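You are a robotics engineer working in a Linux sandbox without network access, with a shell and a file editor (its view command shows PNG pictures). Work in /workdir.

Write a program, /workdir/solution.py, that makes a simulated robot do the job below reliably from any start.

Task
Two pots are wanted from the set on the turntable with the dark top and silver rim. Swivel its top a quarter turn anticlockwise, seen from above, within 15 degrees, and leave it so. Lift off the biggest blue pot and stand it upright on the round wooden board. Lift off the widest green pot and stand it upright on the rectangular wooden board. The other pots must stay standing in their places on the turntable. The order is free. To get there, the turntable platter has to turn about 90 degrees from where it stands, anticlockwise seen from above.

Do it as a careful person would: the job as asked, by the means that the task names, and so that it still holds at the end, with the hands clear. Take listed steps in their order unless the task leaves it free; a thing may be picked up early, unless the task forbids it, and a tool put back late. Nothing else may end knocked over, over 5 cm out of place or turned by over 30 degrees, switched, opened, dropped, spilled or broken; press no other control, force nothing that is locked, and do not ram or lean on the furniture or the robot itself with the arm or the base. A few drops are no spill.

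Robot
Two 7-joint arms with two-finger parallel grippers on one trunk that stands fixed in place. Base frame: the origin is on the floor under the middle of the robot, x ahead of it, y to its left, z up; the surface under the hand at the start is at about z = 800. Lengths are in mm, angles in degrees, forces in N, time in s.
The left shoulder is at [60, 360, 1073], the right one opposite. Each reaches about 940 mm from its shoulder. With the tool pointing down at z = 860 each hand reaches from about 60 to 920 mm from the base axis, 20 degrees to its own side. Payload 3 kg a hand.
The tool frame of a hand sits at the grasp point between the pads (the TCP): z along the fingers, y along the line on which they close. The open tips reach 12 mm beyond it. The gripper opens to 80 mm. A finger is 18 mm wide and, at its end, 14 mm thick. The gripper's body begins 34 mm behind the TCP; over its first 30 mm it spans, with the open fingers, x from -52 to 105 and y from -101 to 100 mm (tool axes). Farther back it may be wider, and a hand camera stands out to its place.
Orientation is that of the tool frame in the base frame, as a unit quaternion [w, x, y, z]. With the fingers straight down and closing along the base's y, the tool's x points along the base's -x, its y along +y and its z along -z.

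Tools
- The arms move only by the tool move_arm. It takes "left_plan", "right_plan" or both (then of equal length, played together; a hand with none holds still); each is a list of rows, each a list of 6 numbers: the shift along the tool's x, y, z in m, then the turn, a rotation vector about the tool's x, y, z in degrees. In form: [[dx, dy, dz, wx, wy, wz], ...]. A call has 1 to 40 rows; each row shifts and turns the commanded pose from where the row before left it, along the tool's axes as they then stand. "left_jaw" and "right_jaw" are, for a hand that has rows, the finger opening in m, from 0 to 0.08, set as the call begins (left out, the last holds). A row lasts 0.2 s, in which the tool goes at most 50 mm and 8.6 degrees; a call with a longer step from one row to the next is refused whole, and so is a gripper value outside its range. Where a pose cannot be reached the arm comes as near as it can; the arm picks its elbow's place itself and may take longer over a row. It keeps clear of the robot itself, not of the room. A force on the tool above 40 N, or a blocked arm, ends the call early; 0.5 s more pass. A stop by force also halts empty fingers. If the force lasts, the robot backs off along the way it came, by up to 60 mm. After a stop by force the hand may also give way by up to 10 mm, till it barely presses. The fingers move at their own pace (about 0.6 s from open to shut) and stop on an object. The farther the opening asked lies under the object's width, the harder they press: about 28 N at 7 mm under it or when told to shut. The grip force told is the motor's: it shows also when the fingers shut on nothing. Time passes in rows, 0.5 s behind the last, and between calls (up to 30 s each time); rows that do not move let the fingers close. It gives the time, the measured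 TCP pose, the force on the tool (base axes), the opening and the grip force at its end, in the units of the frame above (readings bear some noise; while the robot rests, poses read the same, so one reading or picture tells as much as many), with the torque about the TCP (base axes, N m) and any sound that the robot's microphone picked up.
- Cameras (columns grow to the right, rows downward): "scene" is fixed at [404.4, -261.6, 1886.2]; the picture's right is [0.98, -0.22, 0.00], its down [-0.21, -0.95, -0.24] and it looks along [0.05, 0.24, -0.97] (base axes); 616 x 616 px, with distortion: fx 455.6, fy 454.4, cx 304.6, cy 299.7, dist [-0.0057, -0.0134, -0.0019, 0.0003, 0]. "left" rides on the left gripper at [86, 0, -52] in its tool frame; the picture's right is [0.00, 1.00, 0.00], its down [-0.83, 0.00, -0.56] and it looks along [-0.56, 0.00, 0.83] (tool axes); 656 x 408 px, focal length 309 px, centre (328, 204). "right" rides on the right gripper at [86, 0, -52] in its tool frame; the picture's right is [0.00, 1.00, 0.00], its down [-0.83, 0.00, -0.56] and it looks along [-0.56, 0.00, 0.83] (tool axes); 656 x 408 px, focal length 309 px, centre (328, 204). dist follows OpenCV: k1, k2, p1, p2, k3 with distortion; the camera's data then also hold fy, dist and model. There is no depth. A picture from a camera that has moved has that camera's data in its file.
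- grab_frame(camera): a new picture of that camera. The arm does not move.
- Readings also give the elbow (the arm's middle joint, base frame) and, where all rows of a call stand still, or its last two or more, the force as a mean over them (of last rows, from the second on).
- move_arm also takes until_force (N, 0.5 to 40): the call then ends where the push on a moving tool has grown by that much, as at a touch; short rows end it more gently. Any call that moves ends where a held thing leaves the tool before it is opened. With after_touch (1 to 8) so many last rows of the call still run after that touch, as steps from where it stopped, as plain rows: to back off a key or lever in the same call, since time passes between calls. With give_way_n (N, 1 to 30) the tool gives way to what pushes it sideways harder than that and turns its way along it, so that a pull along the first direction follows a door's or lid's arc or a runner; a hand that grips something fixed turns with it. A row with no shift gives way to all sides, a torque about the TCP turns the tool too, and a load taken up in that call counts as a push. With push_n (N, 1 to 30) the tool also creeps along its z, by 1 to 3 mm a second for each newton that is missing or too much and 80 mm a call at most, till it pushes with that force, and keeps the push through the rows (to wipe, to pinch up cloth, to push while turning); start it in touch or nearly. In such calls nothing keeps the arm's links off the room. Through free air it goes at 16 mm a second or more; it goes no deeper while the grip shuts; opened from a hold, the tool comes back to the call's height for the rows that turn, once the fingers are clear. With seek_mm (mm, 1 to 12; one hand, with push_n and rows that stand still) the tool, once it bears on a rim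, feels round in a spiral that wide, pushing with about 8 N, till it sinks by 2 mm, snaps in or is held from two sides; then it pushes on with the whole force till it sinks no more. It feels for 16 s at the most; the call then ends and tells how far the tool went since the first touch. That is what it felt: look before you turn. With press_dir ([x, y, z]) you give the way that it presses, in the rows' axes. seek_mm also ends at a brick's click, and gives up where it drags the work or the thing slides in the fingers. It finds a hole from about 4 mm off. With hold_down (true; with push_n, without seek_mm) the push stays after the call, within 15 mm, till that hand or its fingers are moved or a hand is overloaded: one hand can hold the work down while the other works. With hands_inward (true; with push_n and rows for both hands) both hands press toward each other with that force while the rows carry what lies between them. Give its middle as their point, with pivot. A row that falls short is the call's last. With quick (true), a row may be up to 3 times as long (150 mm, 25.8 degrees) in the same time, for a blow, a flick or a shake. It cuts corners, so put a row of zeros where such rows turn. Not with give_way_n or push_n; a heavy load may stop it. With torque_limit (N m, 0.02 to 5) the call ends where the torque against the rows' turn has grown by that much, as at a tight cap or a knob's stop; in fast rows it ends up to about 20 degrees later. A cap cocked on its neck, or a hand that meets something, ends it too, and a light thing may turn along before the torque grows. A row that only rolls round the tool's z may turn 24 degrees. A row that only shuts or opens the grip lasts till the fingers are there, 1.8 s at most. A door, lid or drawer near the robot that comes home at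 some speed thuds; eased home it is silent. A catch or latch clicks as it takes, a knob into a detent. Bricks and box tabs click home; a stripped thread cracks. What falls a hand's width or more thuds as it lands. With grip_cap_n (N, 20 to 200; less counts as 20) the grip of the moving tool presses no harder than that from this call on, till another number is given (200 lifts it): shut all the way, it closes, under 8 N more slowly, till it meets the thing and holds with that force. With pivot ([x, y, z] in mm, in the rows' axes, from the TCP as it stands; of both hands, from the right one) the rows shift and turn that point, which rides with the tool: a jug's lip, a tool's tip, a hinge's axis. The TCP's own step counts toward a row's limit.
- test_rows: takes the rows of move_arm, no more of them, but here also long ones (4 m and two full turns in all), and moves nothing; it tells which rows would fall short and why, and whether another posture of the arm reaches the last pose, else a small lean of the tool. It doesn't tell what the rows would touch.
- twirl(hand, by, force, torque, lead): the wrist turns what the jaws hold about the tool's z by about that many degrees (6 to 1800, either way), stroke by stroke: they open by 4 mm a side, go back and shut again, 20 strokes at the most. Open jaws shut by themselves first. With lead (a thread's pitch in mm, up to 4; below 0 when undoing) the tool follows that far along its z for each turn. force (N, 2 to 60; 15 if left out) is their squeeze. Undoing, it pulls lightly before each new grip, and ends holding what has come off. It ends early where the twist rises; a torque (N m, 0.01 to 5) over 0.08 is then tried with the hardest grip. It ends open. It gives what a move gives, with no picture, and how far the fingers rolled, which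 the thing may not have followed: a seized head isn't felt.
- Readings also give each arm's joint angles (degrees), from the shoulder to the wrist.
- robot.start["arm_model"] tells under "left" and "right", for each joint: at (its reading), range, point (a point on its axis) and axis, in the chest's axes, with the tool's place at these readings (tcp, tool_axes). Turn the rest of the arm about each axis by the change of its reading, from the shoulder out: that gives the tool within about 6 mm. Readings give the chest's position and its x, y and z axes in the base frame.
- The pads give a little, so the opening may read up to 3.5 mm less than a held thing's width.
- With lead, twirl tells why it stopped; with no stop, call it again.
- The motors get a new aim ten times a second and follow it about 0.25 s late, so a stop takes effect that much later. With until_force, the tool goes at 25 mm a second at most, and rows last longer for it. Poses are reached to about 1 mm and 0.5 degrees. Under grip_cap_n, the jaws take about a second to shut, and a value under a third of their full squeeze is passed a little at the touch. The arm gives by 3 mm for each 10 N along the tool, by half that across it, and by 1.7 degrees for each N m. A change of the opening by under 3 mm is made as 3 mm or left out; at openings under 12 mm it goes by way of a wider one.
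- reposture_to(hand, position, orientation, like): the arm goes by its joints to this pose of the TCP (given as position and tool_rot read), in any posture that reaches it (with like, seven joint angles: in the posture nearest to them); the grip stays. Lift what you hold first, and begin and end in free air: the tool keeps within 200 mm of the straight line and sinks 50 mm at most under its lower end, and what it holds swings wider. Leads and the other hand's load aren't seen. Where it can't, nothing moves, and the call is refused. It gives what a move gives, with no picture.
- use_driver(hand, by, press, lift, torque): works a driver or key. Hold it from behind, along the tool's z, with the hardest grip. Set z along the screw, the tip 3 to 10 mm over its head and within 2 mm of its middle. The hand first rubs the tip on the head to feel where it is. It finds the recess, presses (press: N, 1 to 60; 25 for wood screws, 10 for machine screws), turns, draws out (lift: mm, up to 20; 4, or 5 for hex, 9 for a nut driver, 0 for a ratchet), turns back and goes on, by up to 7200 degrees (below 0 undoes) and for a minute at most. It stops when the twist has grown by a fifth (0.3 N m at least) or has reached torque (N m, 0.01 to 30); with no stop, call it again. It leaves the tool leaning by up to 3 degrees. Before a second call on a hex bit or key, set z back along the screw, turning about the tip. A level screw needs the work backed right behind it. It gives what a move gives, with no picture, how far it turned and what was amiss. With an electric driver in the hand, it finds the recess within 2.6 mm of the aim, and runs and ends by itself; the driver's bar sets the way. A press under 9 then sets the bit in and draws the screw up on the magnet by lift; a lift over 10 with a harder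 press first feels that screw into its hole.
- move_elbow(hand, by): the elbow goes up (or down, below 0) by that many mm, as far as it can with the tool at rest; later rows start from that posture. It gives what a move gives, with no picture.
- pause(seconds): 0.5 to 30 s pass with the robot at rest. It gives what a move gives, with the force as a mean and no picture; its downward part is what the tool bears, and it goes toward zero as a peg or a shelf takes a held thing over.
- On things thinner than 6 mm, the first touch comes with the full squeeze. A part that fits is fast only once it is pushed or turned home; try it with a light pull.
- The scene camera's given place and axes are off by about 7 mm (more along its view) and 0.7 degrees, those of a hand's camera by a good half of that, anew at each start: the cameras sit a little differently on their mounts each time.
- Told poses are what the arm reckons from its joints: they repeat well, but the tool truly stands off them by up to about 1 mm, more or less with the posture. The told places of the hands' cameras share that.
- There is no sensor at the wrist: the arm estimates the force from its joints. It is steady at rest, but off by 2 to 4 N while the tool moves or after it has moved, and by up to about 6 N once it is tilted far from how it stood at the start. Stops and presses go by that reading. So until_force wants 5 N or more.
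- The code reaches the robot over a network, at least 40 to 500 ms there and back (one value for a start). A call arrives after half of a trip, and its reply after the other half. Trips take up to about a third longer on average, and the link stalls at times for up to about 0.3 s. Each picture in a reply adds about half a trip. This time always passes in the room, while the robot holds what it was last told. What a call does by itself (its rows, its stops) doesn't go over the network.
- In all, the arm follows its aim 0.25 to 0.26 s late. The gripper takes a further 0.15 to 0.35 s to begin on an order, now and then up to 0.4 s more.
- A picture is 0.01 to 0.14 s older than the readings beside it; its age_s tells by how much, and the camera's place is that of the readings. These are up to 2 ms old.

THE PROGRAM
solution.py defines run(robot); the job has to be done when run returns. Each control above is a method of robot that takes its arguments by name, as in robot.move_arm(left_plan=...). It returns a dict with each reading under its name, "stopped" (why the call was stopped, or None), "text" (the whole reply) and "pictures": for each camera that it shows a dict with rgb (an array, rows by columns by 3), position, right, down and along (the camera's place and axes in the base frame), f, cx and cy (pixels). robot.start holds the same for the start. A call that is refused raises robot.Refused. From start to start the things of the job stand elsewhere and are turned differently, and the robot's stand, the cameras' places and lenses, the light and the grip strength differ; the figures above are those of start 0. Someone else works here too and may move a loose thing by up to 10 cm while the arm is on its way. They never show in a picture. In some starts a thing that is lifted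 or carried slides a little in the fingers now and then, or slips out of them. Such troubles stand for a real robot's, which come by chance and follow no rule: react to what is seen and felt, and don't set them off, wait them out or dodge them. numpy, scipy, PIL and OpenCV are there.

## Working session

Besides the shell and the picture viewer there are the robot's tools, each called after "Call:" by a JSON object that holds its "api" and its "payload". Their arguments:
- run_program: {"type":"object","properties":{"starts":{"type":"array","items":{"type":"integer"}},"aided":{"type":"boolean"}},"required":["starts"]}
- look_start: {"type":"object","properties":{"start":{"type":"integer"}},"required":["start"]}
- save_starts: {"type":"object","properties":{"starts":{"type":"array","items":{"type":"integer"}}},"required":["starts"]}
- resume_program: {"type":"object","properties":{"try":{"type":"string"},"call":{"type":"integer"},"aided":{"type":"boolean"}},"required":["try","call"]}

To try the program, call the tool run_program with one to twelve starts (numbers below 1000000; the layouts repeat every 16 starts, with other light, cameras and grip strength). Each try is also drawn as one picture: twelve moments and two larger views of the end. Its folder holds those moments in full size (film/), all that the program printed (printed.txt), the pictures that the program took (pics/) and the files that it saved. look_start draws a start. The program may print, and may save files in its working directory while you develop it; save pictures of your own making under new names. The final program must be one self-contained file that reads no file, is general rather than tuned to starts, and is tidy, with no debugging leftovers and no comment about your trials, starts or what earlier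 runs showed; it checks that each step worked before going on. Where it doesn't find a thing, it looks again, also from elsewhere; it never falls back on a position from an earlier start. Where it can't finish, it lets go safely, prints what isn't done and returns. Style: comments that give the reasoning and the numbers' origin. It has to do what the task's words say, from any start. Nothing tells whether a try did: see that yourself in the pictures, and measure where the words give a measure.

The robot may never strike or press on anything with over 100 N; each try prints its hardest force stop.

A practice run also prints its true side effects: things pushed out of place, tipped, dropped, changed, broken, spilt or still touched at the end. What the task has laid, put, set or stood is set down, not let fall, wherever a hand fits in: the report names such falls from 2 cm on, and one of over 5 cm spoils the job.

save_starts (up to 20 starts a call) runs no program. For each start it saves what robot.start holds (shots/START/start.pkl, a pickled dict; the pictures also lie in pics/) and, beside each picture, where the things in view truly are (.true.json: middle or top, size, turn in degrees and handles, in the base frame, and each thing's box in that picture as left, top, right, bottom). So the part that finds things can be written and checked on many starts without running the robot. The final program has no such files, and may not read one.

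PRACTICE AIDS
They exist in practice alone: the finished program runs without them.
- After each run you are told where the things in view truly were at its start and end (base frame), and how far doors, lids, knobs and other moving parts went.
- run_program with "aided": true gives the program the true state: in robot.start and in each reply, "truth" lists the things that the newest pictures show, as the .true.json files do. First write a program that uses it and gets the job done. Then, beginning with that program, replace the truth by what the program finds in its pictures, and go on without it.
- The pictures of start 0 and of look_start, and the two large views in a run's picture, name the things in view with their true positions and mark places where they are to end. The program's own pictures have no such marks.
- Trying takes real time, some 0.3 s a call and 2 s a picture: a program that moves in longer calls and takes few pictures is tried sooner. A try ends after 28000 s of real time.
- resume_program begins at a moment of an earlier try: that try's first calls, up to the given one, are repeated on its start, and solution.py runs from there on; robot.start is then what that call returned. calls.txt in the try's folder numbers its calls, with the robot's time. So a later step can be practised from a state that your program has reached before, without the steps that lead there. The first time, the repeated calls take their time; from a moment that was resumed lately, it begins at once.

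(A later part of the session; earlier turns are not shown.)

```bash
mkdir -p /workdir/dev && cd /workdir/dev && cat > kin.py <<'EOF'
import numpy as np, pickle
from scipy.spatial.transform import Rotation as Rot
from scipy.optimize import least_squares
S=pickle.load(open('/workdir/shots/0/start.pkl','rb'))
def fk(hand,q,full=False):
    m=S['arm_model'][hand]; R=np.eye(3); t=np.zeros(3); pts=[]
    for a,p,q0,qq in zip(m['axis'],m['point'],m['at'],q):
        p=np.array(p); a=np.array(a)/np.linalg.norm(a)
        pts.append(R@p+t+[0,0,1073])
        Ri=Rot.from_rotvec(a*np.radians(qq-q0)).as_matrix()
        t=t+R@(p-Ri@p); R=R@Ri
    P=R@np.array(m['tcp'])+t+[0,0,1073]; RR=R@np.array(m['tool_axes']).T
    return (P,RR,pts) if full else (P,RR)
def ik(hand,p,R,q0=None):
    m=S['arm_model'][hand]; rg=np.array(m['range'])
    q0=np.array(m['at'] if q0 is None else q0)
    def f(q):
        P,RR=fk(hand,q)
        return np.r_[P-p,Rot.from_matrix(R.T@RR).as_rotvec()*300,(q-q0)*0.003]
    r=least_squares(f,np.clip(q0,rg[:,0]+1,rg[:,1]-1),bounds=(rg[:,0],rg[:,1]))
    return r.x,np.linalg.norm(r.fun[:6])
def ori(head,pitch,roll=0):
    D=np.diag([-1.,1,-1])
    return Rot.from_euler('z',head,degrees=True).as_matrix()@Rot.from_euler('y',-pitch,degrees=True).as_matrix()@D@Rot.from_euler('z',roll,degrees=True).as_matrix()
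if __name__=='__main__':
    np.set_printoptions(precision=0,suppress=True)
    for z in (925,965,1050,1150):
      for pitch in (0,10,20,30,45):
        best=0
        q=None
        for d in range(700,1000,5):
            q,e=ik('right',np.array([60+d,-360,z]),ori(0,pitch),q)
            if e>1: break
            best=d;qb=q
        print(z,pitch,best,qb)
EOF
python3 kin.py
```

```text
925 0 805 [-0. 71.  0. 27. -0. 83.  0.]
925 10 840 [-0. 69.  1. 32. -1. 69.  0.]
925 20 870 [-0. 69.  1. 37. -1. 55.  0.]
925 30 900 [-0. 76.  0. 27. -0. 47.  0.]
925 45 925 [-1. 79.  4. 29. -5. 27.  1.]
965 0 800 [-0. 65.  0. 31. -0. 84.  0.]
965 10 835 [-0. 64.  0. 36. -0. 70.  0.]
965 20 870 [-0. 68.  1. 32. -1. 60.  0.]
965 30 895 [-1. 67.  2. 38. -2. 45.  1.]
965 45 925 [-2. 72.  4. 36. -6. 27.  2.]
1050 0 780 [-0. 54.  0. 38. -0. 88.  0.]
1050 10 820 [ 0. 57. -0. 36.  0. 77. -0.]
1050 20 855 [ 0. 58. -0. 38.  0. 64. -0.]
1050 30 890 [-0. 65.  0. 30. -0. 56.  0.]
1050 45 925 [-1. 69.  3. 30. -3. 36.  1.]
1150 0 750 [  0.  52.  -0.  27.   0. 101.  -0.]
1150 10 790 [ 0. 50. -1. 33.  0. 87. -0.]
1150 20 830 [ 0. 52. -1. 33.  1. 75. -0.]
1150 30 865 [ 0. 54. -1. 35.  1. 61. -0.]
1150 45 910 [ 0. 62. -0. 27.  0. 46. -0.]
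```

```bash
cd /workdir/dev && cat > lib0.py <<'EOF'
import numpy as np, pickle
from scipy.spatial.transform import Rotation as Rot
np.set_printoptions(precision=1,suppress=True,linewidth=150)
def ori(head,pitch,roll=0):
    D=np.diag([-1.,1,-1])
    return Rot.from_euler('z',head,degrees=True).as_matrix()@Rot.from_euler('y',-pitch,degrees=True).as_matrix()@D@Rot.from_euler('z',roll,degrees=True).as_matrix()
class B:
    def __init__(s,robot):
        s.r=robot; s.last=robot.start; s.n=0; s.truth=robot.start.get('truth')
    def pose(s,h):
        w,x,y,z=s.last[h+'_tool_rot']
        return np.array(s.last[h+'_position'],float),Rot.from_quat([x,y,z,w]).as_matrix()
    def rows(s,h,way,step=40,turn=7):
        p,R=s.pose(h); rows=[]
        for P,Q in way:
            P=np.array(P,float); Q=R if Q is None else Q
            w=Rot.from_matrix(R.T@Q).as_rotvec()
            n=max(1,int(np.ceil(max(np.linalg.norm(P-p)/step,np.degrees(np.linalg.norm(w))/turn))))
            d=(P-p)/n; dR=Rot.from_rotvec(w/n).as_matrix()
            for i in range(n):
                rows.append([*map(float,R.T@d/1000),*map(float,np.degrees(w/n))]); R=R@dR
            p=P
        return rows
    def go(s,h,way,jaw=None,step=40,turn=7,**kw):
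        rows=s.rows(h,way,step,turn)
        if jaw is not None: kw[h+'_jaw']=jaw/1000
        for i in range(0,len(rows),40):
            s.last=s.r.move_arm(**{h+'_plan':rows[i:i+40]},**kw)
            if s.last['stopped']: break
        L=s.last
        print('go',h,L['clock'],'err',np.array(L[h+'_position'])-way[-1][0],'pos',L[h+'_position'],'F',L[h+'_wrist_force'],'w',L[h+'_grip_width'],L[h+'_finger_force'],'q',np.round(L[h+'_joint angles']),L['stopped'],list(L.get('pictures',{})))
        return L
    def snap(s,c,name):
        r=s.r.grab_frame(camera=c)
        pickle.dump(r,open(name+'.pkl','wb'))
        return r
EOF
cat lib0.py > ../solution.py; cat >> ../solution.py <<'EOF'
def run(robot):
    b=B(robot)
    C=np.array([880,0,925.])
    b.go('left',[([400,450,1200],ori(0,0))])
    print(b.last['text'])
    b.go('right',[([400,-450,1200],ori(0,0))])
    r=b.snap('scene','s0'); print(r.keys(), r['text'])
    # from above
    b.go('right',[([790,-50,1150],ori(23,10))])
    b.snap('right','r0')
    b.go('right',[([760,-60,1100],ori(23,0))])
    b.snap('right','r1')
    b.go('right',[([400,-450,1200],ori(0,0))])
    b.go('left',[([700,200,1050],ori(-25,20))])
    b.snap('left','l0')
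    b.go('left',[([760,190,990],ori(-30,45))])
    b.snap('left','l1')
    b.go('left',[([640,110,940],ori(-25,45))])
    b.snap('left','l2')
EOF
```

```text
(no output)
```

Call:
{"api": "run_program", "payload": {"starts": [0], "aided": true}}

```text
start 0: the program ran to its end; ended at 22 s after 14 calls; force stops 0; side effects: none; picture: runs/002_start0/film.png
truly, at the start (base frame, mm): turntable platter middle [880.0, 0.0, 919.0], turned to -0.0 degrees (shut 0.0, open 90.0); large round pot middle [907.0, 104.0, 952.0], turned -98.0 degrees; wooden bat middle [352.0, -175.0, 804.0], turned 102.0 degrees; wide round pot middle [953.0, 33.0, 952.0], turned -98.0 degrees; clay board top [349.0, 169.0, 812.0], turned -106.0 degrees; drill clutch ring middle [663.0, 409.0, 958.0], turned to 320.4 degrees (shut 0.0, open 320.0); cordless drill middle [608.0, 399.0, 893.0], turned 10.0 degrees; drill chuck with its bit middle [700.0, 415.0, 958.0], turned to 0.0 degrees (shut 0.0, open 90.0); small round pot middle [799.0, -74.0, 946.0], turned -98.0 degrees; wooden rib middle [580.0, 223.0, 803.0], turned -20.0 degrees; clay board middle [349.0, 169.0, 806.0], turned -104.0 degrees; rolling pin middle [535.0, -340.0, 828.0], turned -90.0 degrees; small round pot middle [818.0, -22.0, 946.0], turned -98.0 degrees; cut-out clay disc middle [650.0, -310.0, 809.0], turned -90.0 degrees; cut-out clay disc middle [630.0, -330.0, 809.0], turned -90.0 degrees; scrap dish middle [650.0, -330.0, 818.0], turned -90.0 degrees
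truly, at the end (base frame, mm): turntable platter middle [880.0, 0.0, 919.0], turned to -0.0 degrees (shut 0.0, open 90.0); large round pot middle [907.0, 104.0, 952.0], turned -98.0 degrees; wooden bat middle [352.0, -175.0, 804.0], turned 102.0 degrees; wide round pot middle [953.0, 33.0, 952.0], turned -98.0 degrees; clay board top [349.0, 169.0, 812.0], turned -106.0 degrees; small round pot middle [818.0, -22.0, 946.0], turned -98.0 degrees; small round pot middle [864.0, 46.0, 946.0], turned -98.0 degrees; small round pot middle [799.0, -74.0, 946.0], turned -98.0 degrees; slant-mouthed pot middle [858.0, -69.0, 943.0], turned -98.0 degrees; turntable base middle [880.0, 0.0, 851.0], turned -90.0 degrees; cordless drill middle [608.0, 399.0, 893.0], turned 10.0 degrees; drill clutch ring middle [663.0, 409.0, 958.0], turned to 320.4 degrees (shut 0.0, open 320.0); drill chuck with its bit middle [700.0, 415.0, 958.0], turned to 0.0 degrees (shut 0.0, open 90.0); clay board middle [349.0, 169.0, 806.0], turned -104.0 degrees; rolling pin middle [535.0, -340.0, 828.0], turned -90.0 degrees; cut-out clay disc middle [650.0, -310.0, 809.0], turned -90.0 degrees
truly, parts that move: turntable platter turns from 0 (shut) to 90 (open) degrees: -0 at the start, -0 to -0 on the way, -0 at the end; drill clutch ring turns from 0 (shut) to 320 (open) degrees: 320.4 at the start, 320.4 to 320.4 on the way, 320.4 at the end; drill chuck with its bit turns from 0 (shut) to 90 (open) degrees: 0 at the start, 0 to 0 on the way, 0 at the end; wheel speed dial turns from 0 (shut) to 240 (open) degrees: 0 at the start, 0 to 0 on the way, 0 at the end
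go left 1.9 err [-0.9  0.5  0.4] pos [399.1, 450.5, 1200.4] F [-0.4, 0.8, -1.5] w 80.0 0.0 q [  0. -39. -11. 135.  -7.  83.  -8.] None []
clock: 1.9
left_position: [399.1, 450.5, 1200.4]
left_tool_rot: [0.001, 0.001, 1.0, -0.001]
left_wrist_force: [-0.4, 0.8, -1.5]
left_ft_torque: [-0.15, -0.12, -0.12]
left_grip_width: 80.0
left_finger_force: 0.0
left_joint angles: [0.3, -38.7, -11.2, 134.8, -6.9, 83.3, -7.8]
left_elbow: [-74.1, 376.8, 1369.8]
right_position: [565.7, -200.3, 1166.6]
right_tool_rot: [0.0, 0.0, 1.0, 0.0]
right_wrist_force: [0.9, -0.2, -0.2]
right_ft_torque: [0.12, 0.19, -0.11]
right_grip_width: 80.0
right_finger_force: 0.1
right_joint angles: [12.2, -5.8, 5.1, 111.2, 0.5, 74.6, 17.1]
right_elbow: [106.8, -341.9, 1396.0]
left joints allow a turn about the tool's z of: [260.0, -200.0]
chest position: [0.2, -0.2, 1073.0]
chest axes: [[1.0, 0.0, -0.0001], [0.0, 1.0, 0.0001], [0.0001, -0.0001, 1.0]]
go right 4.2 err [ 0.  -0.1  0.5] pos [400.0, -450.1, 1200.5] F [0.9, -0.9, -0.6] w 80.0 0.1 q [  1. -39. -12. 135.  -7.  83.  -7.] None []
dict_keys(['stopped', 'text', 'taken', 'truth', 'pictures']) taken
go right 8.9 err [-1.3 -0.2 -2.7] pos [788.7, -50.2, 1147.3] F [1.5, -0.1, -0.8] w 80.0 0.0 q [22. 55.  3. 25. -3. 90.  1.] None []
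go right 10.5 err [1.6 0.9 2.1] pos [761.6, -59.1, 1102.1] F [0.2, -0.6, -0.1] w 80.0 0.2 q [22. 49.  2. 39. -2. 91.  1.] None []
go right 14.6 err [ 0.5 -0.5  0.3] pos [400.5, -450.5, 1200.3] F [2.9, -0.2, -1.5] w 80.0 0.0 q [  4. -39. -14. 134.  -8.  84.  -6.] None []
go left 17.5 err [ 0.2 -0.2  0.1] pos [700.2, 199.8, 1050.1] F [-3.7, 1.8, -3.0] w 80.0 0.1 q [ 15.  12.  -2. 113.   7.  36. -16.] None []
go left 19.5 err [ 0.2 -0.2  1.4] pos [760.2, 189.8, 991.4] F [-3.5, 0.9, -2.8] w 80.0 0.1 q [ -8.  27.  28. 112.  43.   1. -61.] None []
go left 21.5 err [ 0.1 -0.1 -0.8] pos [640.1, 109.9, 939.2] F [-1.6, 2.9, -3.8] w 80.0 0.1 q [-15.  31.  50. 128.  50. -27. -59.] None []
```

```bash
cd /workdir; ls runs/002_start0 runs/002_start0/pics; cat runs/002_start0/calls.txt | cut -c1-150; python3 -c "
import pickle,numpy as np
from PIL import Image
d='runs/002_start0/'
g=lambda n,c:pickle.load(open(d+n+'.pkl','rb'))['pictures'][c]['rgb']
Image.fromarray(np.vstack([np.hstack([g('r0','right'),g('r1','right')]),np.hstack([g('l0','left')[::-1,::-1],g('l1','left')[::-1,::-1]]),np.hstack([g('l2','left')[::-1,::-1],np.pad(g('s0','scene')[100:508],((0,0),(0,40),(0,0)))])])).save('/tmp/a.png')
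print([t for t in pickle.load(open(d+'l2.pkl','rb'))['truth'] if 'base' in t['name']])
"
```

```text
runs/002_start0:
calls.txt
film
film.png
l0.pkl
l1.pkl
l2.pkl
pics
printed.txt
r0.pkl
r1.pkl
s0.pkl
solution.py

runs/002_start0/pics:
000_left.json
000_left.png
000_right.json
000_right.png
000_scene.json
000_scene.png
003_scene.json
003_scene.png
005_right.json
005_right.png
008_right.json
008_right.png
012_left.json
012_left.png
014_left.json
014_left.png
016_left.json
016_left.png
1 1.9 s move_arm
2 4.2 s move_arm
3 4.5 s grab_frame
4 8.9 s move_arm
5 9.2 s grab_frame
6 10.5 s move_arm
7 10.7 s grab_frame
8 14.6 s move_arm
9 17.5 s move_arm
10 17.8 s grab_frame
11 19.5 s move_arm
12 19.8 s grab_frame
13 21.5 s move_arm
14 21.8 s grab_frame
[{'name': 'turntable base', 'centre': [880.0, 0.0, 851.0], 'size': [188.0, 188.0, 102.0], 'yaw': -90.0, 'tilt': 0, 'foot_top_z': [800.0, 902.0]}]
```

View /tmp/a.png

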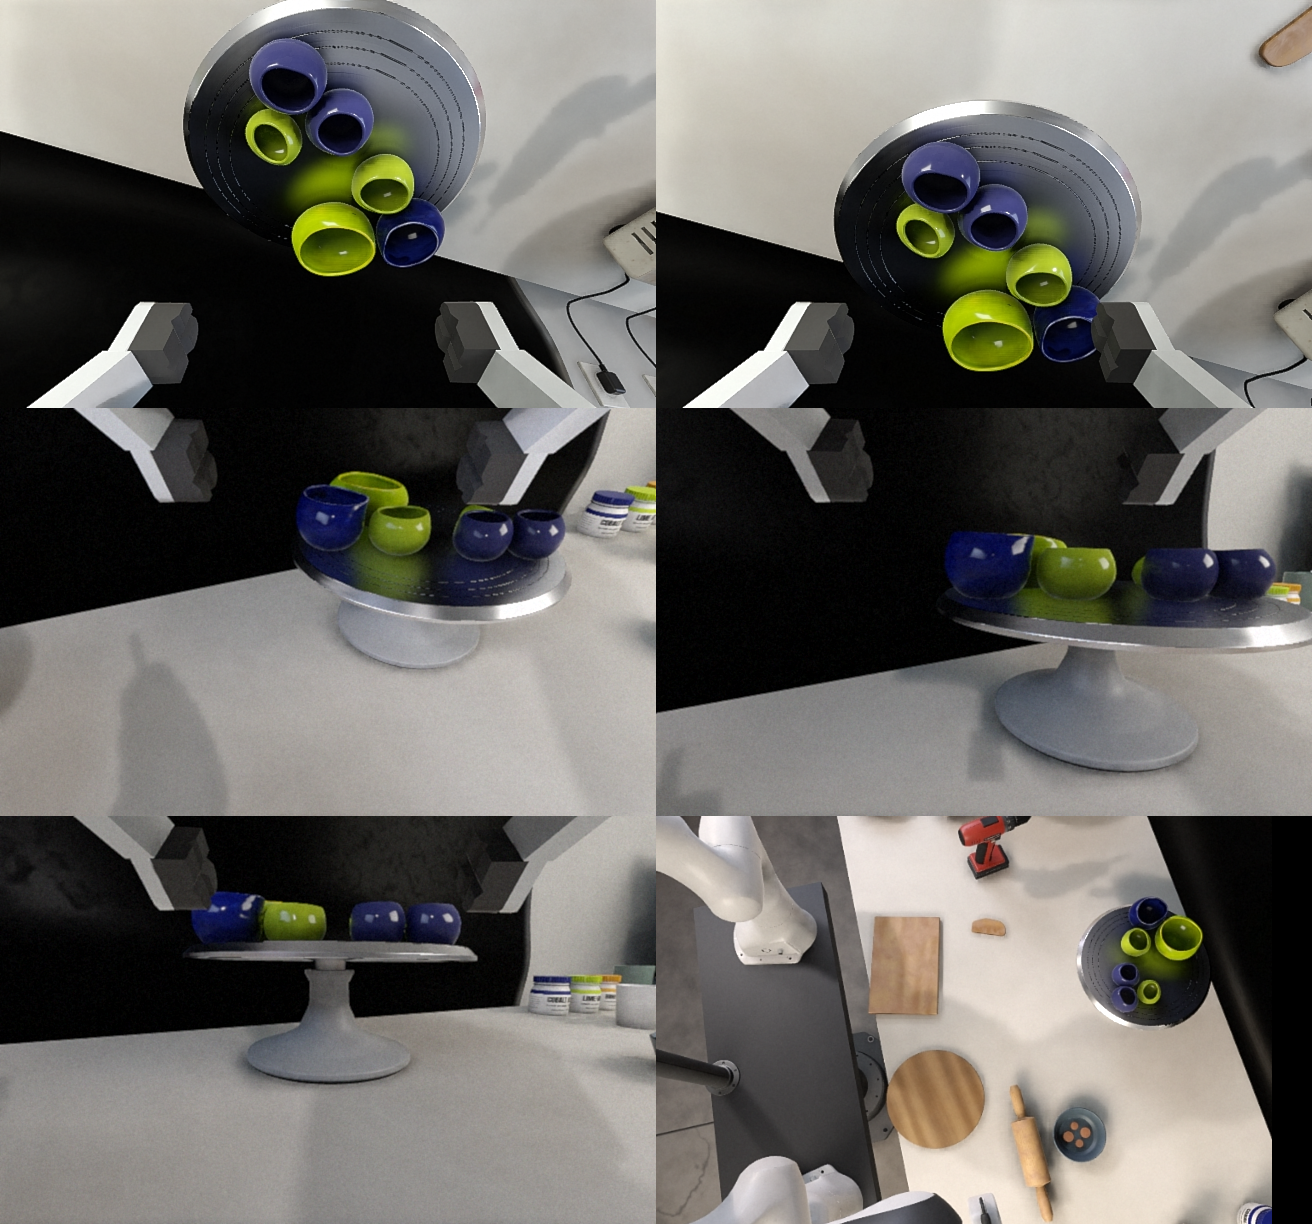

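```bash
cd /workdir/dev && cat lib0.py > ../solution.py; cat >> ../solution.py <<'EOF'
def T(r,name): return [t for t in r['truth'] if name in t['name']]
def run(robot):
    b=B(robot)
    C=np.array(T(robot.start,'platter')[0]['pivot'])
    b.go('left',[([400,450,1200],ori(0,0))])
    def at(a,h,up=0,pitch=20):
        R=ori(h,pitch)
        tip=C+[128*np.cos(np.radians(a)),128*np.sin(np.radians(a)),up]
        return tip-R@[9,0,12],R
    a0=160;h0=-5;k=0.8
    b.go('right',[at(a0,h0,120),at(a0,h0,15)],jaw=0)
    b.snap('right','r0')
    b.go('right',[at(a0,h0,-10)],step=2,until_force=6)
    print(b.last['text'])
    p,R=b.pose('right'); dz=p[2]-at(a0,h0)[0][2]; print('dz',dz)
    b.last=robot.pause(seconds=0.5); print(b.last['right_wrist_force'])
    for i in range(3):
        p,R=b.pose('right'); dz=p[2]-at(a0+30*i,h0+k*30*i)[0][2]
        b.go('right',[at(a0+t,h0+k*t,dz) for t in np.arange(30*i+3,30*i+31,3)],push_n=8,press_dir=list(R.T@[0,0,-1]))
        print(dz,[ (t['name'],t['centre'],t.get('now')) for t in T(b.snap('scene','s%d'%i),'turntable')])
    print(b.last['text'])
    b.go('right',[at(a0+90,h0+k*90,30),at(a0+90,h0+k*90,150)])
    print([ (t['name'],t['centre'],t.get('now')) for t in b.snap('scene','s3')['truth'] if 'pot' in t['name'] or 'turnt' in t['name']])
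    b.go('right',[([400,-450,1200],ori(0,0))])
    Bp=C+[-104,27,54]; G=C+[-33,73,54]
    def view(tgt,head,pitch,dist,name):
        R=ori(head,pitch); al=R@[-0.56,0,0.83]
        b.go('left',[(tgt-al*dist-R@[86,0,-52],R)],jaw=80); b.snap('left',name)
    view(Bp,-20,-20,150,'l0')
    view(Bp,-20,10,150,'l1')
    view(G,-20,-5,150,'l2')
    view(Bp+[0,0,-10],-20,45,170,'l3')
    view(G+[0,0,-10],-60,42,200,'l4')
    b.go('left',[([500,300,1100],ori(0,0))],jaw=30); b.snap('left','l5')
EOF
```

```text
(no output)
```

Call:
{"api": "run_program", "payload": {"starts": [0], "aided": true}}

```text
start 0: the program ran to its end; ended at 45 s after 26 calls; force stops 0; side effects: none; picture: runs/003_start0/film.png
truly, at the start (base frame, mm): turntable platter middle [880.0, 0.0, 919.0], turned to -0.0 degrees (shut 0.0, open 90.0); large round pot middle [907.0, 104.0, 952.0], turned -98.0 degrees; wooden bat middle [352.0, -175.0, 804.0], turned 102.0 degrees; wide round pot middle [953.0, 33.0, 952.0], turned -98.0 degrees; clay board top [349.0, 169.0, 812.0], turned -106.0 degrees; drill clutch ring middle [663.0, 409.0, 958.0], turned to 320.4 degrees (shut 0.0, open 320.0); cordless drill middle [608.0, 399.0, 893.0], turned 10.0 degrees; drill chuck with its bit middle [700.0, 415.0, 958.0], turned to 0.0 degrees (shut 0.0, open 90.0); small round pot middle [799.0, -74.0, 946.0], turned -98.0 degrees; wooden rib middle [580.0, 223.0, 803.0], turned -20.0 degrees; clay board middle [349.0, 169.0, 806.0], turned -104.0 degrees; rolling pin middle [535.0, -340.0, 828.0], turned -90.0 degrees; small round pot middle [818.0, -22.0, 946.0], turned -98.0 degrees; cut-out clay disc middle [650.0, -310.0, 809.0], turned -90.0 degrees; cut-out clay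 disc middle [630.0, -330.0, 809.0], turned -90.0 degrees; scrap dish middle [650.0, -330.0, 818.0], turned -90.0 degrees
truly, at the end (base frame, mm): turntable platter middle [880.0, 0.0, 919.0], turned to 89.5 degrees (shut 0.0, open 90.0); large round pot middle [776.0, 28.0, 952.0], turned -9.0 degrees; wooden bat middle [352.0, -175.0, 804.0], turned 102.0 degrees; wide round pot middle [848.0, 73.0, 952.0], turned -9.0 degrees; clay board top [349.0, 169.0, 812.0], turned -106.0 degrees; drill clutch ring middle [663.0, 409.0, 958.0], turned to 320.4 degrees (shut 0.0, open 320.0); cordless drill middle [608.0, 399.0, 893.0], turned 10.0 degrees; drill chuck with its bit middle [700.0, 415.0, 958.0], turned to 0.0 degrees (shut 0.0, open 90.0); wooden rib middle [580.0, 223.0, 803.0], turned -20.0 degrees; clay board middle [349.0, 169.0, 806.0], turned -104.0 degrees; wheel speed dial middle [520.0, 622.0, 854.0], turned to 0.0 degrees (shut 0.0, open 240.0); rolling pin middle [535.0, -340.0, 828.0], turned -90.0 degrees; bisque test tile middle [520.0, -620.0, 804.0], turned -90.0 degrees
truly, parts that move: turntable platter turns from 0 (shut) to 90 (open) degrees: -0 at the start, -0.1 to 90.1 on the way, 89.5 at the end; drill clutch ring turns from 0 (shut) to 320 (open) degrees: 320.4 at the start, 320.4 to 320.4 on the way, 320.4 at the end; drill chuck with its bit turns from 0 (shut) to 90 (open) degrees: 0 at the start, 0 to 0 on the way, 0 at the end; wheel speed dial turns from 0 (shut) to 240 (open) degrees: 0 at the start, 0 to 0 on the way, 0 at the end
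7.5, -116.4, 940.3] F [0.8, 1.7, 8.1] w 0.0 21.8 q [ -5.  57.  33.  62. -14.  54. -48.] None []
1.0455072606380327 [('turntable platter', [880.0, 0.0, 919.0], 90.1), ('turntable base', [880.0, 0.0, 851.0], None)]
clock: 18.8
left_position: [399.0, 450.3, 1200.4]
left_tool_rot: [0.0, 0.0, 1.0, 0.0]
left_wrist_force: [-1.2, 1.1, -1.4]
left_ft_torque: [-0.15, -0.17, -0.12]
left_grip_width: 80.0
left_finger_force: 0.0
left_joint angles: [0.3, -38.6, -11.1, 134.8, -7.0, 83.3, -7.6]
left_elbow: [-74.1, 376.8, 1369.8]
right_position: [837.5, -116.4, 940.3]
right_tool_rot: [0.146, -0.543, 0.822, 0.095]
right_wrist_force: [0.8, 1.7, 8.1]
right_ft_torque: [-0.06, 0.13, 0.11]
right_grip_width: 0.0
right_finger_force: 21.8
right_joint angles: [-4.8, 57.1, 33.0, 61.8, -13.5, 54.2, -48.2]
right_elbow: [365.0, -340.0, 1186.8]
right joints allow a turn about the tool's z of: [180.0, -170.0]
chest position: [-0.2, -0.0, 1073.0]
chest axes: [[1.0, 0.0, 0.0003], [0.0, 1.0, -0.0001], [-0.0003, 0.0001, 1.0]]
go right 21.0 err [ 0.2 -0.1 -5.9] pos [838.1, -116.4, 1083.5] F [0.2, -0.3, -0.2] w 0.0 22.6 q [ -1.  54.  33.  44. -12.  73. -47.] None []
[('turntable platter', [880.0, 0.0, 919.0], 89.5), ('large round pot', [776.0, 28.0, 952.0], None), ('wide round pot', [848.0, 73.0, 952.0], None), ('small round pot', [902.0, -62.0, 946.0], None), ('small round pot', [833.0, -15.0, 946.0], None), ('small round pot', [954.0, -82.0, 946.0], None), ('slant-mouthed pot', [949.0, -22.0, 943.0], None), ('turntable base', [880.0, 0.0, 851.0], None)]
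go right 25.3 err [1.4 0.  3.7] pos [401.4, -450.0, 1203.7] F [0.9, -0.1, 0.1] w 0.0 21.6 q [-38. -40.  17. 134.  11.  84. -26.] None []
go left 29.7 err [-79.8  85.2  30. ] pos [721.3, 103.1, 1076.4] F [-2.6, -1.0, 0.7] w 80.0 0.1 q [ 20.  59.   4.  23.  -3. 114.   6.] None []
go left 31.9 err [-0.4  0.1 -0.3] pos [765.6, 30.7, 1050.4] F [-3.5, 0.6, -1.9] w 80.0 0.0 q [22. 40.  5. 66. -4. 64.  7.] None []
go left 35.1 err [-57.8 -25.5  -0.6] pos [797.0, 44.7, 1050.4] F [-1.7, -0.5, -0.6] w 80.0 0.1 q [22. 63.  4. 23. -4. 89.  4.] None []
go left 38.0 err [0.7 0.2 0.2] pos [711.4, 51.0, 1025.7] F [-2.9, 1.1, -4.2] w 80.0 0.0 q [ 35.  22. -12. 116. -13.  -2.  19.] None []
go left 40.5 err [-0.2 -0.5  1.1] pos [799.0, 155.3, 1037.4] F [-1.7, -0.7, -1.8] w 80.0 0.1 q [-31.  43.  54.  94.  -2.  30. -54.] None []
go left 44.0 err [-0.2  0.2 -0.9] pos [499.8, 300.2, 1099.1] F [-1.3, 0.8, -2.6] w 30.2 0.1 q [-45. -29.  47. 134.  23.  68. -11.] None []
```

```bash
cd /workdir; grep -E "^go|^dz|^\[|^[0-9-]" runs/003_start0/printed.txt | cut -c1-220| head -16; python3 -c "
import pickle,numpy as np
from PIL import Image
d='runs/003_start0/'
g=lambda n,c='left':pickle.load(open(d+n+'.pkl','rb'))['pictures'][c]['rgb'][::-1,::-1]
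Image.fromarray(np.vstack([np.hstack([g('r0','right'),g('l1')]),np.hstack([g('l2'),g('l3')]),np.hstack([g('l4'),g('l5')])])).save('/tmp/a.png')
"
```

```text
go left 1.9 err [-0.8  0.1  0.4] pos [399.2, 450.1, 1200.4] F [-0.5, 0.7, -1.7] w 80.0 0.0 q [  0. -39. -11. 135.  -7.  83.  -8.] None []
go right 5.0 err [-0.3  0.6  0.4] pos [763.8, 44.0, 954.8] F [1.2, 0.0, -0.1] w 0.0 21.6 q [ 29.  48.   5.  68. -20.  50.  48.] None []
go right 8.4 err [-0.1  1.1 10.8] pos [764.0, 44.5, 940.2] F [0.9, -0.1, 0.4] w 0.0 22.6 q [ 29.  49.   5.  69. -21.  48.  48.] stopped in row 11 (right hand): the force on the tool changed by as much as was asked; the c
dz 0.8455072606381009
[0.9, -0.1, 0.1]
go right 12.5 err [ 0.2 -0.1  0.2] pos [758.3, -20.9, 940.4] F [1.3, -0.2, 6.4] w 0.0 21.3 q [ 15.  40.  14.  87. -19.  35.  18.] None []
0.8455072606381009 [('turntable platter', [880.0, 0.0, 919.0], 30.4), ('turntable base', [880.0, 0.0, 851.0], None)]
go right 15.7 err [ 0.4 -0.3  0. ] pos [785.5, -79.6, 940.4] F [2.3, 0.2, 6.6] w 0.0 22.1 q [ -0.  44.  26.  84. -14.  38. -17.] None []
1.0455072606380327 [('turntable platter', [880.0, 0.0, 919.0], 60.5), ('turntable base', [880.0, 0.0, 851.0], None)]
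go right 18.8 err [-0.4 -0.1 -0.1] pos [837.5, -116.4, 940.3] F [0.8, 1.7, 8.1] w 0.0 21.8 q [ -5.  57.  33.  62. -14.  54. -48.] None []
1.0455072606380327 [('turntable platter', [880.0, 0.0, 919.0], 90.1), ('turntable base', [880.0, 0.0, 851.0], None)]
go right 21.0 err [ 0.2 -0.1 -5.9] pos [838.1, -116.4, 1083.5] F [0.2, -0.3, -0.2] w 0.0 22.6 q [ -1.  54.  33.  44. -12.  73. -47.] None []
[('turntable platter', [880.0, 0.0, 919.0], 89.5), ('large round pot', [776.0, 28.0, 952.0], None), ('wide round pot', [848.0, 73.0, 952.0], None), ('small round pot', [902.0, -62.0, 946.0], None), ('small round pot', [8
go right 25.3 err [1.4 0.  3.7] pos [401.4, -450.0, 1203.7] F [0.9, -0.1, 0.1] w 0.0 21.6 q [-38. -40.  17. 134.  11.  84. -26.] None []
go left 29.7 err [-79.8  85.2  30. ] pos [721.3, 103.1, 1076.4] F [-2.6, -1.0, 0.7] w 80.0 0.1 q [ 20.  59.   4.  23.  -3. 114.   6.] None []
go left 31.9 err [-0.4  0.1 -0.3] pos [765.6, 30.7, 1050.4] F [-3.5, 0.6, -1.9] w 80.0 0.0 q [22. 40.  5. 66. -4. 64.  7.] None []
```

View /tmp/a.png

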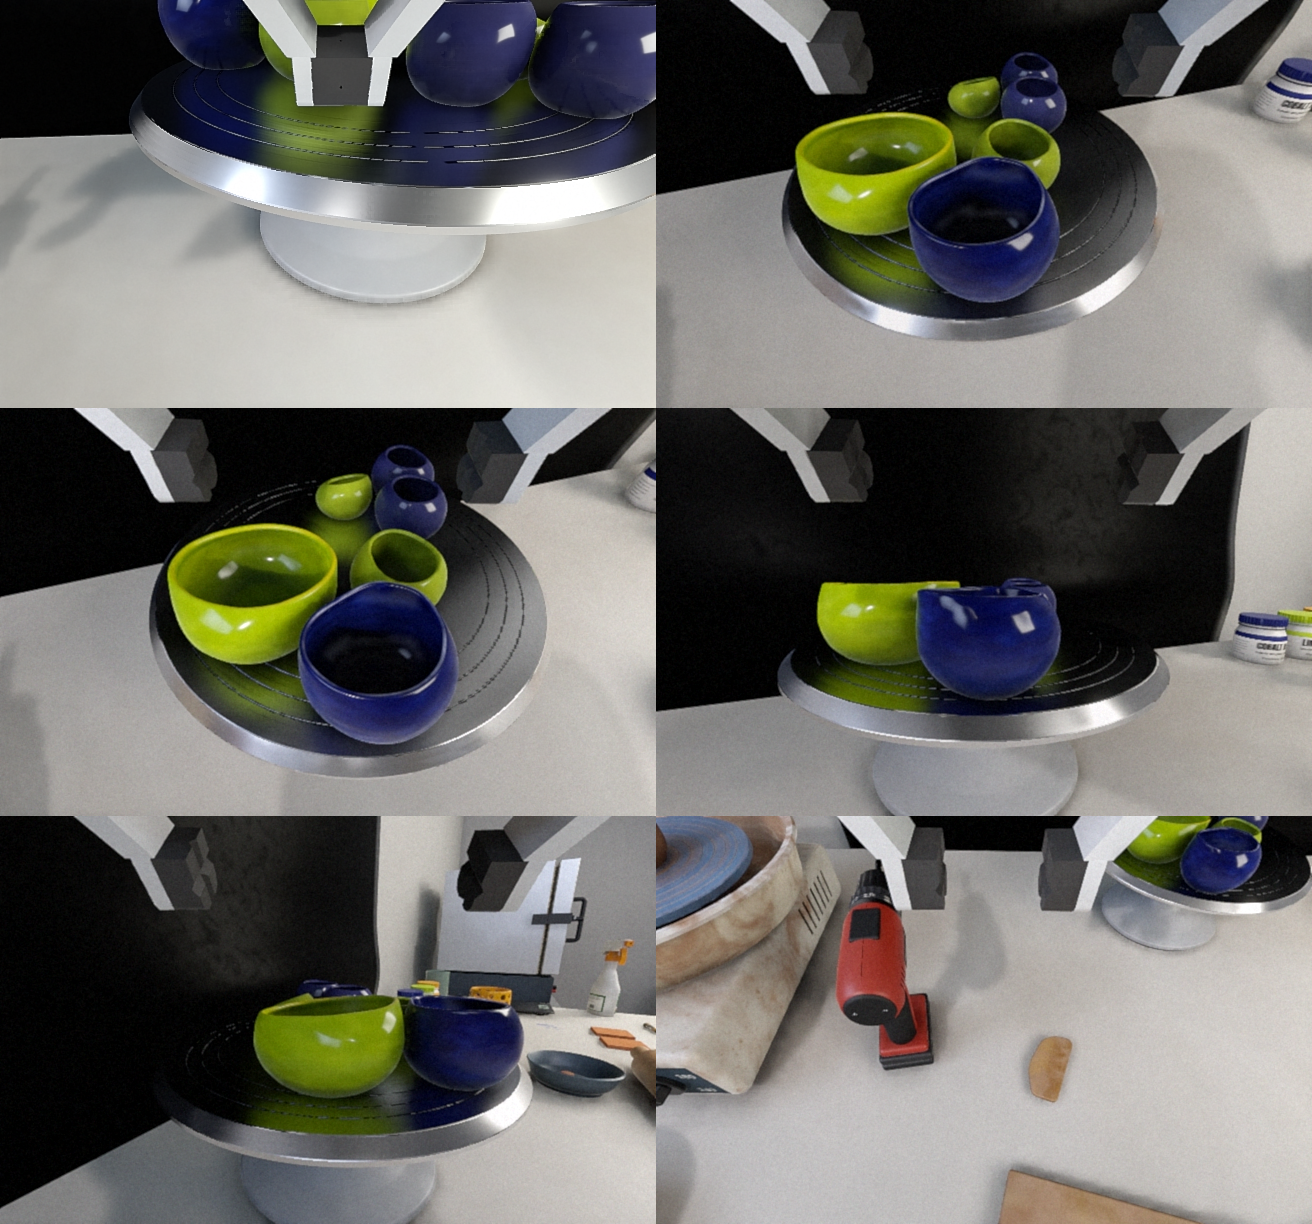

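```bash
cd /workdir/dev && cat lib0.py > ../solution.py; cat >> ../solution.py <<'EOF'
def run(robot):
    b=B(robot)
    b.go('right',[([500,-150,1100],ori(0,0))],jaw=30)
    tgt=np.array([500,-150,1130.])
    def view(tgt,head,pitch,dist,name):
        R=ori(head,pitch); al=R@[-0.56,0,0.83]
        b.go('left',[(tgt-al*dist-R@[86,0,-52],R)],jaw=80); b.snap('left',name)
    view(tgt,-90,56,330,'l0')
    b.go('right',[([500,-150,1100],ori(0,0,90))],jaw=30); b.snap('left','l1')
    b.go('right',[([500,-150,1100],ori(0,0,-90))],jaw=30); b.snap('left','l2')
    b.go('right',[([500,-150,1100],ori(90,-70,0))],jaw=30); b.snap('left','l3')
EOF
```

```text
(no output)
```

Call:
{"api": "run_program", "payload": {"starts": [0]}}

```text
start 0: the program ran to its end; ended at 19 s after 9 calls; force stops 0; side effects: none; picture: runs/004_start0/film.png
truly, at the start (base frame, mm): turntable platter middle [880.0, 0.0, 919.0], turned to -0.0 degrees (shut 0.0, open 90.0); large round pot middle [907.0, 104.0, 952.0], turned -98.0 degrees; wooden bat middle [352.0, -175.0, 804.0], turned 102.0 degrees; wide round pot middle [953.0, 33.0, 952.0], turned -98.0 degrees; clay board top [349.0, 169.0, 812.0], turned -106.0 degrees; drill clutch ring middle [663.0, 409.0, 958.0], turned to 320.4 degrees (shut 0.0, open 320.0); cordless drill middle [608.0, 399.0, 893.0], turned 10.0 degrees; drill chuck with its bit middle [700.0, 415.0, 958.0], turned to 0.0 degrees (shut 0.0, open 90.0); small round pot middle [799.0, -74.0, 946.0], turned -98.0 degrees; wooden rib middle [580.0, 223.0, 803.0], turned -20.0 degrees; clay board middle [349.0, 169.0, 806.0], turned -104.0 degrees; rolling pin middle [535.0, -340.0, 828.0], turned -90.0 degrees; small round pot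 middle [818.0, -22.0, 946.0], turned -98.0 degrees; cut-out clay disc middle [650.0, -310.0, 809.0], turned -90.0 degrees; cut-out clay disc middle [630.0, -330.0, 809.0], turned -90.0 degrees; scrap dish middle [650.0, -330.0, 818.0], turned -90.0 degrees
truly, at the end (base frame, mm): turntable platter middle [880.0, 0.0, 919.0], turned to -0.0 degrees (shut 0.0, open 90.0); large round pot middle [907.0, 104.0, 952.0], turned -98.0 degrees; wooden bat middle [352.0, -175.0, 804.0], turned 102.0 degrees; wide round pot middle [953.0, 33.0, 952.0], turned -98.0 degrees; rolling pin middle [535.0, -340.0, 828.0], turned -90.0 degrees; small round pot middle [799.0, -74.0, 946.0], turned -98.0 degrees; cut-out clay disc middle [650.0, -310.0, 809.0], turned -90.0 degrees; cut-out clay disc middle [630.0, -330.0, 809.0], turned -90.0 degrees; scrap dish middle [650.0, -330.0, 818.0], turned -90.0 degrees; small round pot middle [818.0, -22.0, 946.0], turned -98.0 degrees; cut-out clay disc middle [670.0, -330.0, 809.0], turned -90.0 degrees; cut-out clay disc middle [650.0, -350.0, 809.0], turned -90.0 degrees; slant-mouthed pot middle [858.0, -69.0, 943.0], turned -98.0 degrees; clay board middle [349.0, 169.0, 806.0], turned -104.0 degrees; drill clutch ring middle [663.0, 409.0, 958.0], turned to 320.4 degrees (shut 0.0, open 320.0); small round pot middle [864.0, 46.0, 946.0], turned -98.0 degrees
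truly, parts that move: turntable platter turns from 0 (shut) to 90 (open) degrees: -0 at the start, -0 to -0 on the way, -0 at the end; drill clutch ring turns from 0 (shut) to 320 (open) degrees: 320.4 at the start, 320.4 to 320.4 on the way, 320.4 at the end; drill chuck with its bit turns from 0 (shut) to 90 (open) degrees: 0 at the start, 0 to 0 on the way, 0 at the end
go right 1.8 err [-0.5 -0.7 -0.1] pos [499.5, -150.7, 1099.9] F [1.5, -0.5, -0.5] w 30.0 0.0 q [ 16. -12.   9. 127.   2.  64.  24.] None []
go left 5.5 err [ 0.2  0.3 -0.1] pos [500.2, 89.5, 1172.1] F [-1.8, 1.7, -1.9] w 80.0 0.0 q [ 52. -20. -30. 133.  54.  54. -99.] None []
go right 9.3 err [ 0.3  0.7 -0.1] pos [500.3, -149.3, 1099.9] F [1.7, -0.1, -1.1] w 30.0 0.0 q [  7. -12.  17. 127.   4.  64. 112.] None []
go right 15.7 err [ 1.1  0.7 -0.1] pos [501.1, -149.3, 1099.9] F [1.1, -1.3, -1.5] w 30.0 0.0 q [ 22. -11.   3. 127.   1.  64. -66.] None []
go right 18.9 err [-0.2  0.1  0.7] pos [499.8, -149.9, 1100.7] F [1.5, -0.1, -1.6] w 30.0 0.0 q [ 29.   9.  14. 108. -40. 104. -42.] None []
```

```bash
cd /workdir; cat > dev/v1.py <<'EOF'
import pickle,numpy as np,cv2
from PIL import Image
from scipy.spatial.transform import Rotation as Rot
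import sys; sys.path.insert(0,'dev')
from lib0 import ori
d='runs/004_start0/'
ims=[]
for n,R in zip(['l0','l1','l2','l3'],[ori(0,0),ori(0,0,90),ori(0,0,-90),ori(90,-70)]):
    c=pickle.load(open(d+n+'.pkl','rb'))['pictures']['left']
    im=cv2.resize(c['rgb'],None,fx=2,fy=2,interpolation=cv2.INTER_CUBIC)
    def pr(p):
        v=np.array([500,-150,1100])+R@np.array(p,float)-c['position']
        return tuple(int(2*x) for x in (c['cx']+c['f']*(v@c['right'])/(v@c['along']),c['cy']+c['f']*(v@c['down'])/(v@c['along'])))
    for z in(-34,-64):
        P=[(-52,-101,z),(105,-101,z),(105,100,z),(-52,100,z)]
        for i in range(4): cv2.line(im,pr(P[i]),pr(P[(i+1)%4]),(255,0,0) if z==-34 else (255,200,0),1)
    cv2.circle(im,pr((0,0,0)),2,(0,255,0),-1);cv2.circle(im,pr((0,0,12)),2,(0,255,255),-1)
    ims.append(im[::-1,::-1][130:630,330:990])
Image.fromarray(np.vstack([np.hstack(ims[:2]),np.hstack(ims[2:])])).save('/tmp/a.png')
EOF
python3 dev/v1.py
```

```text
(no output)
```

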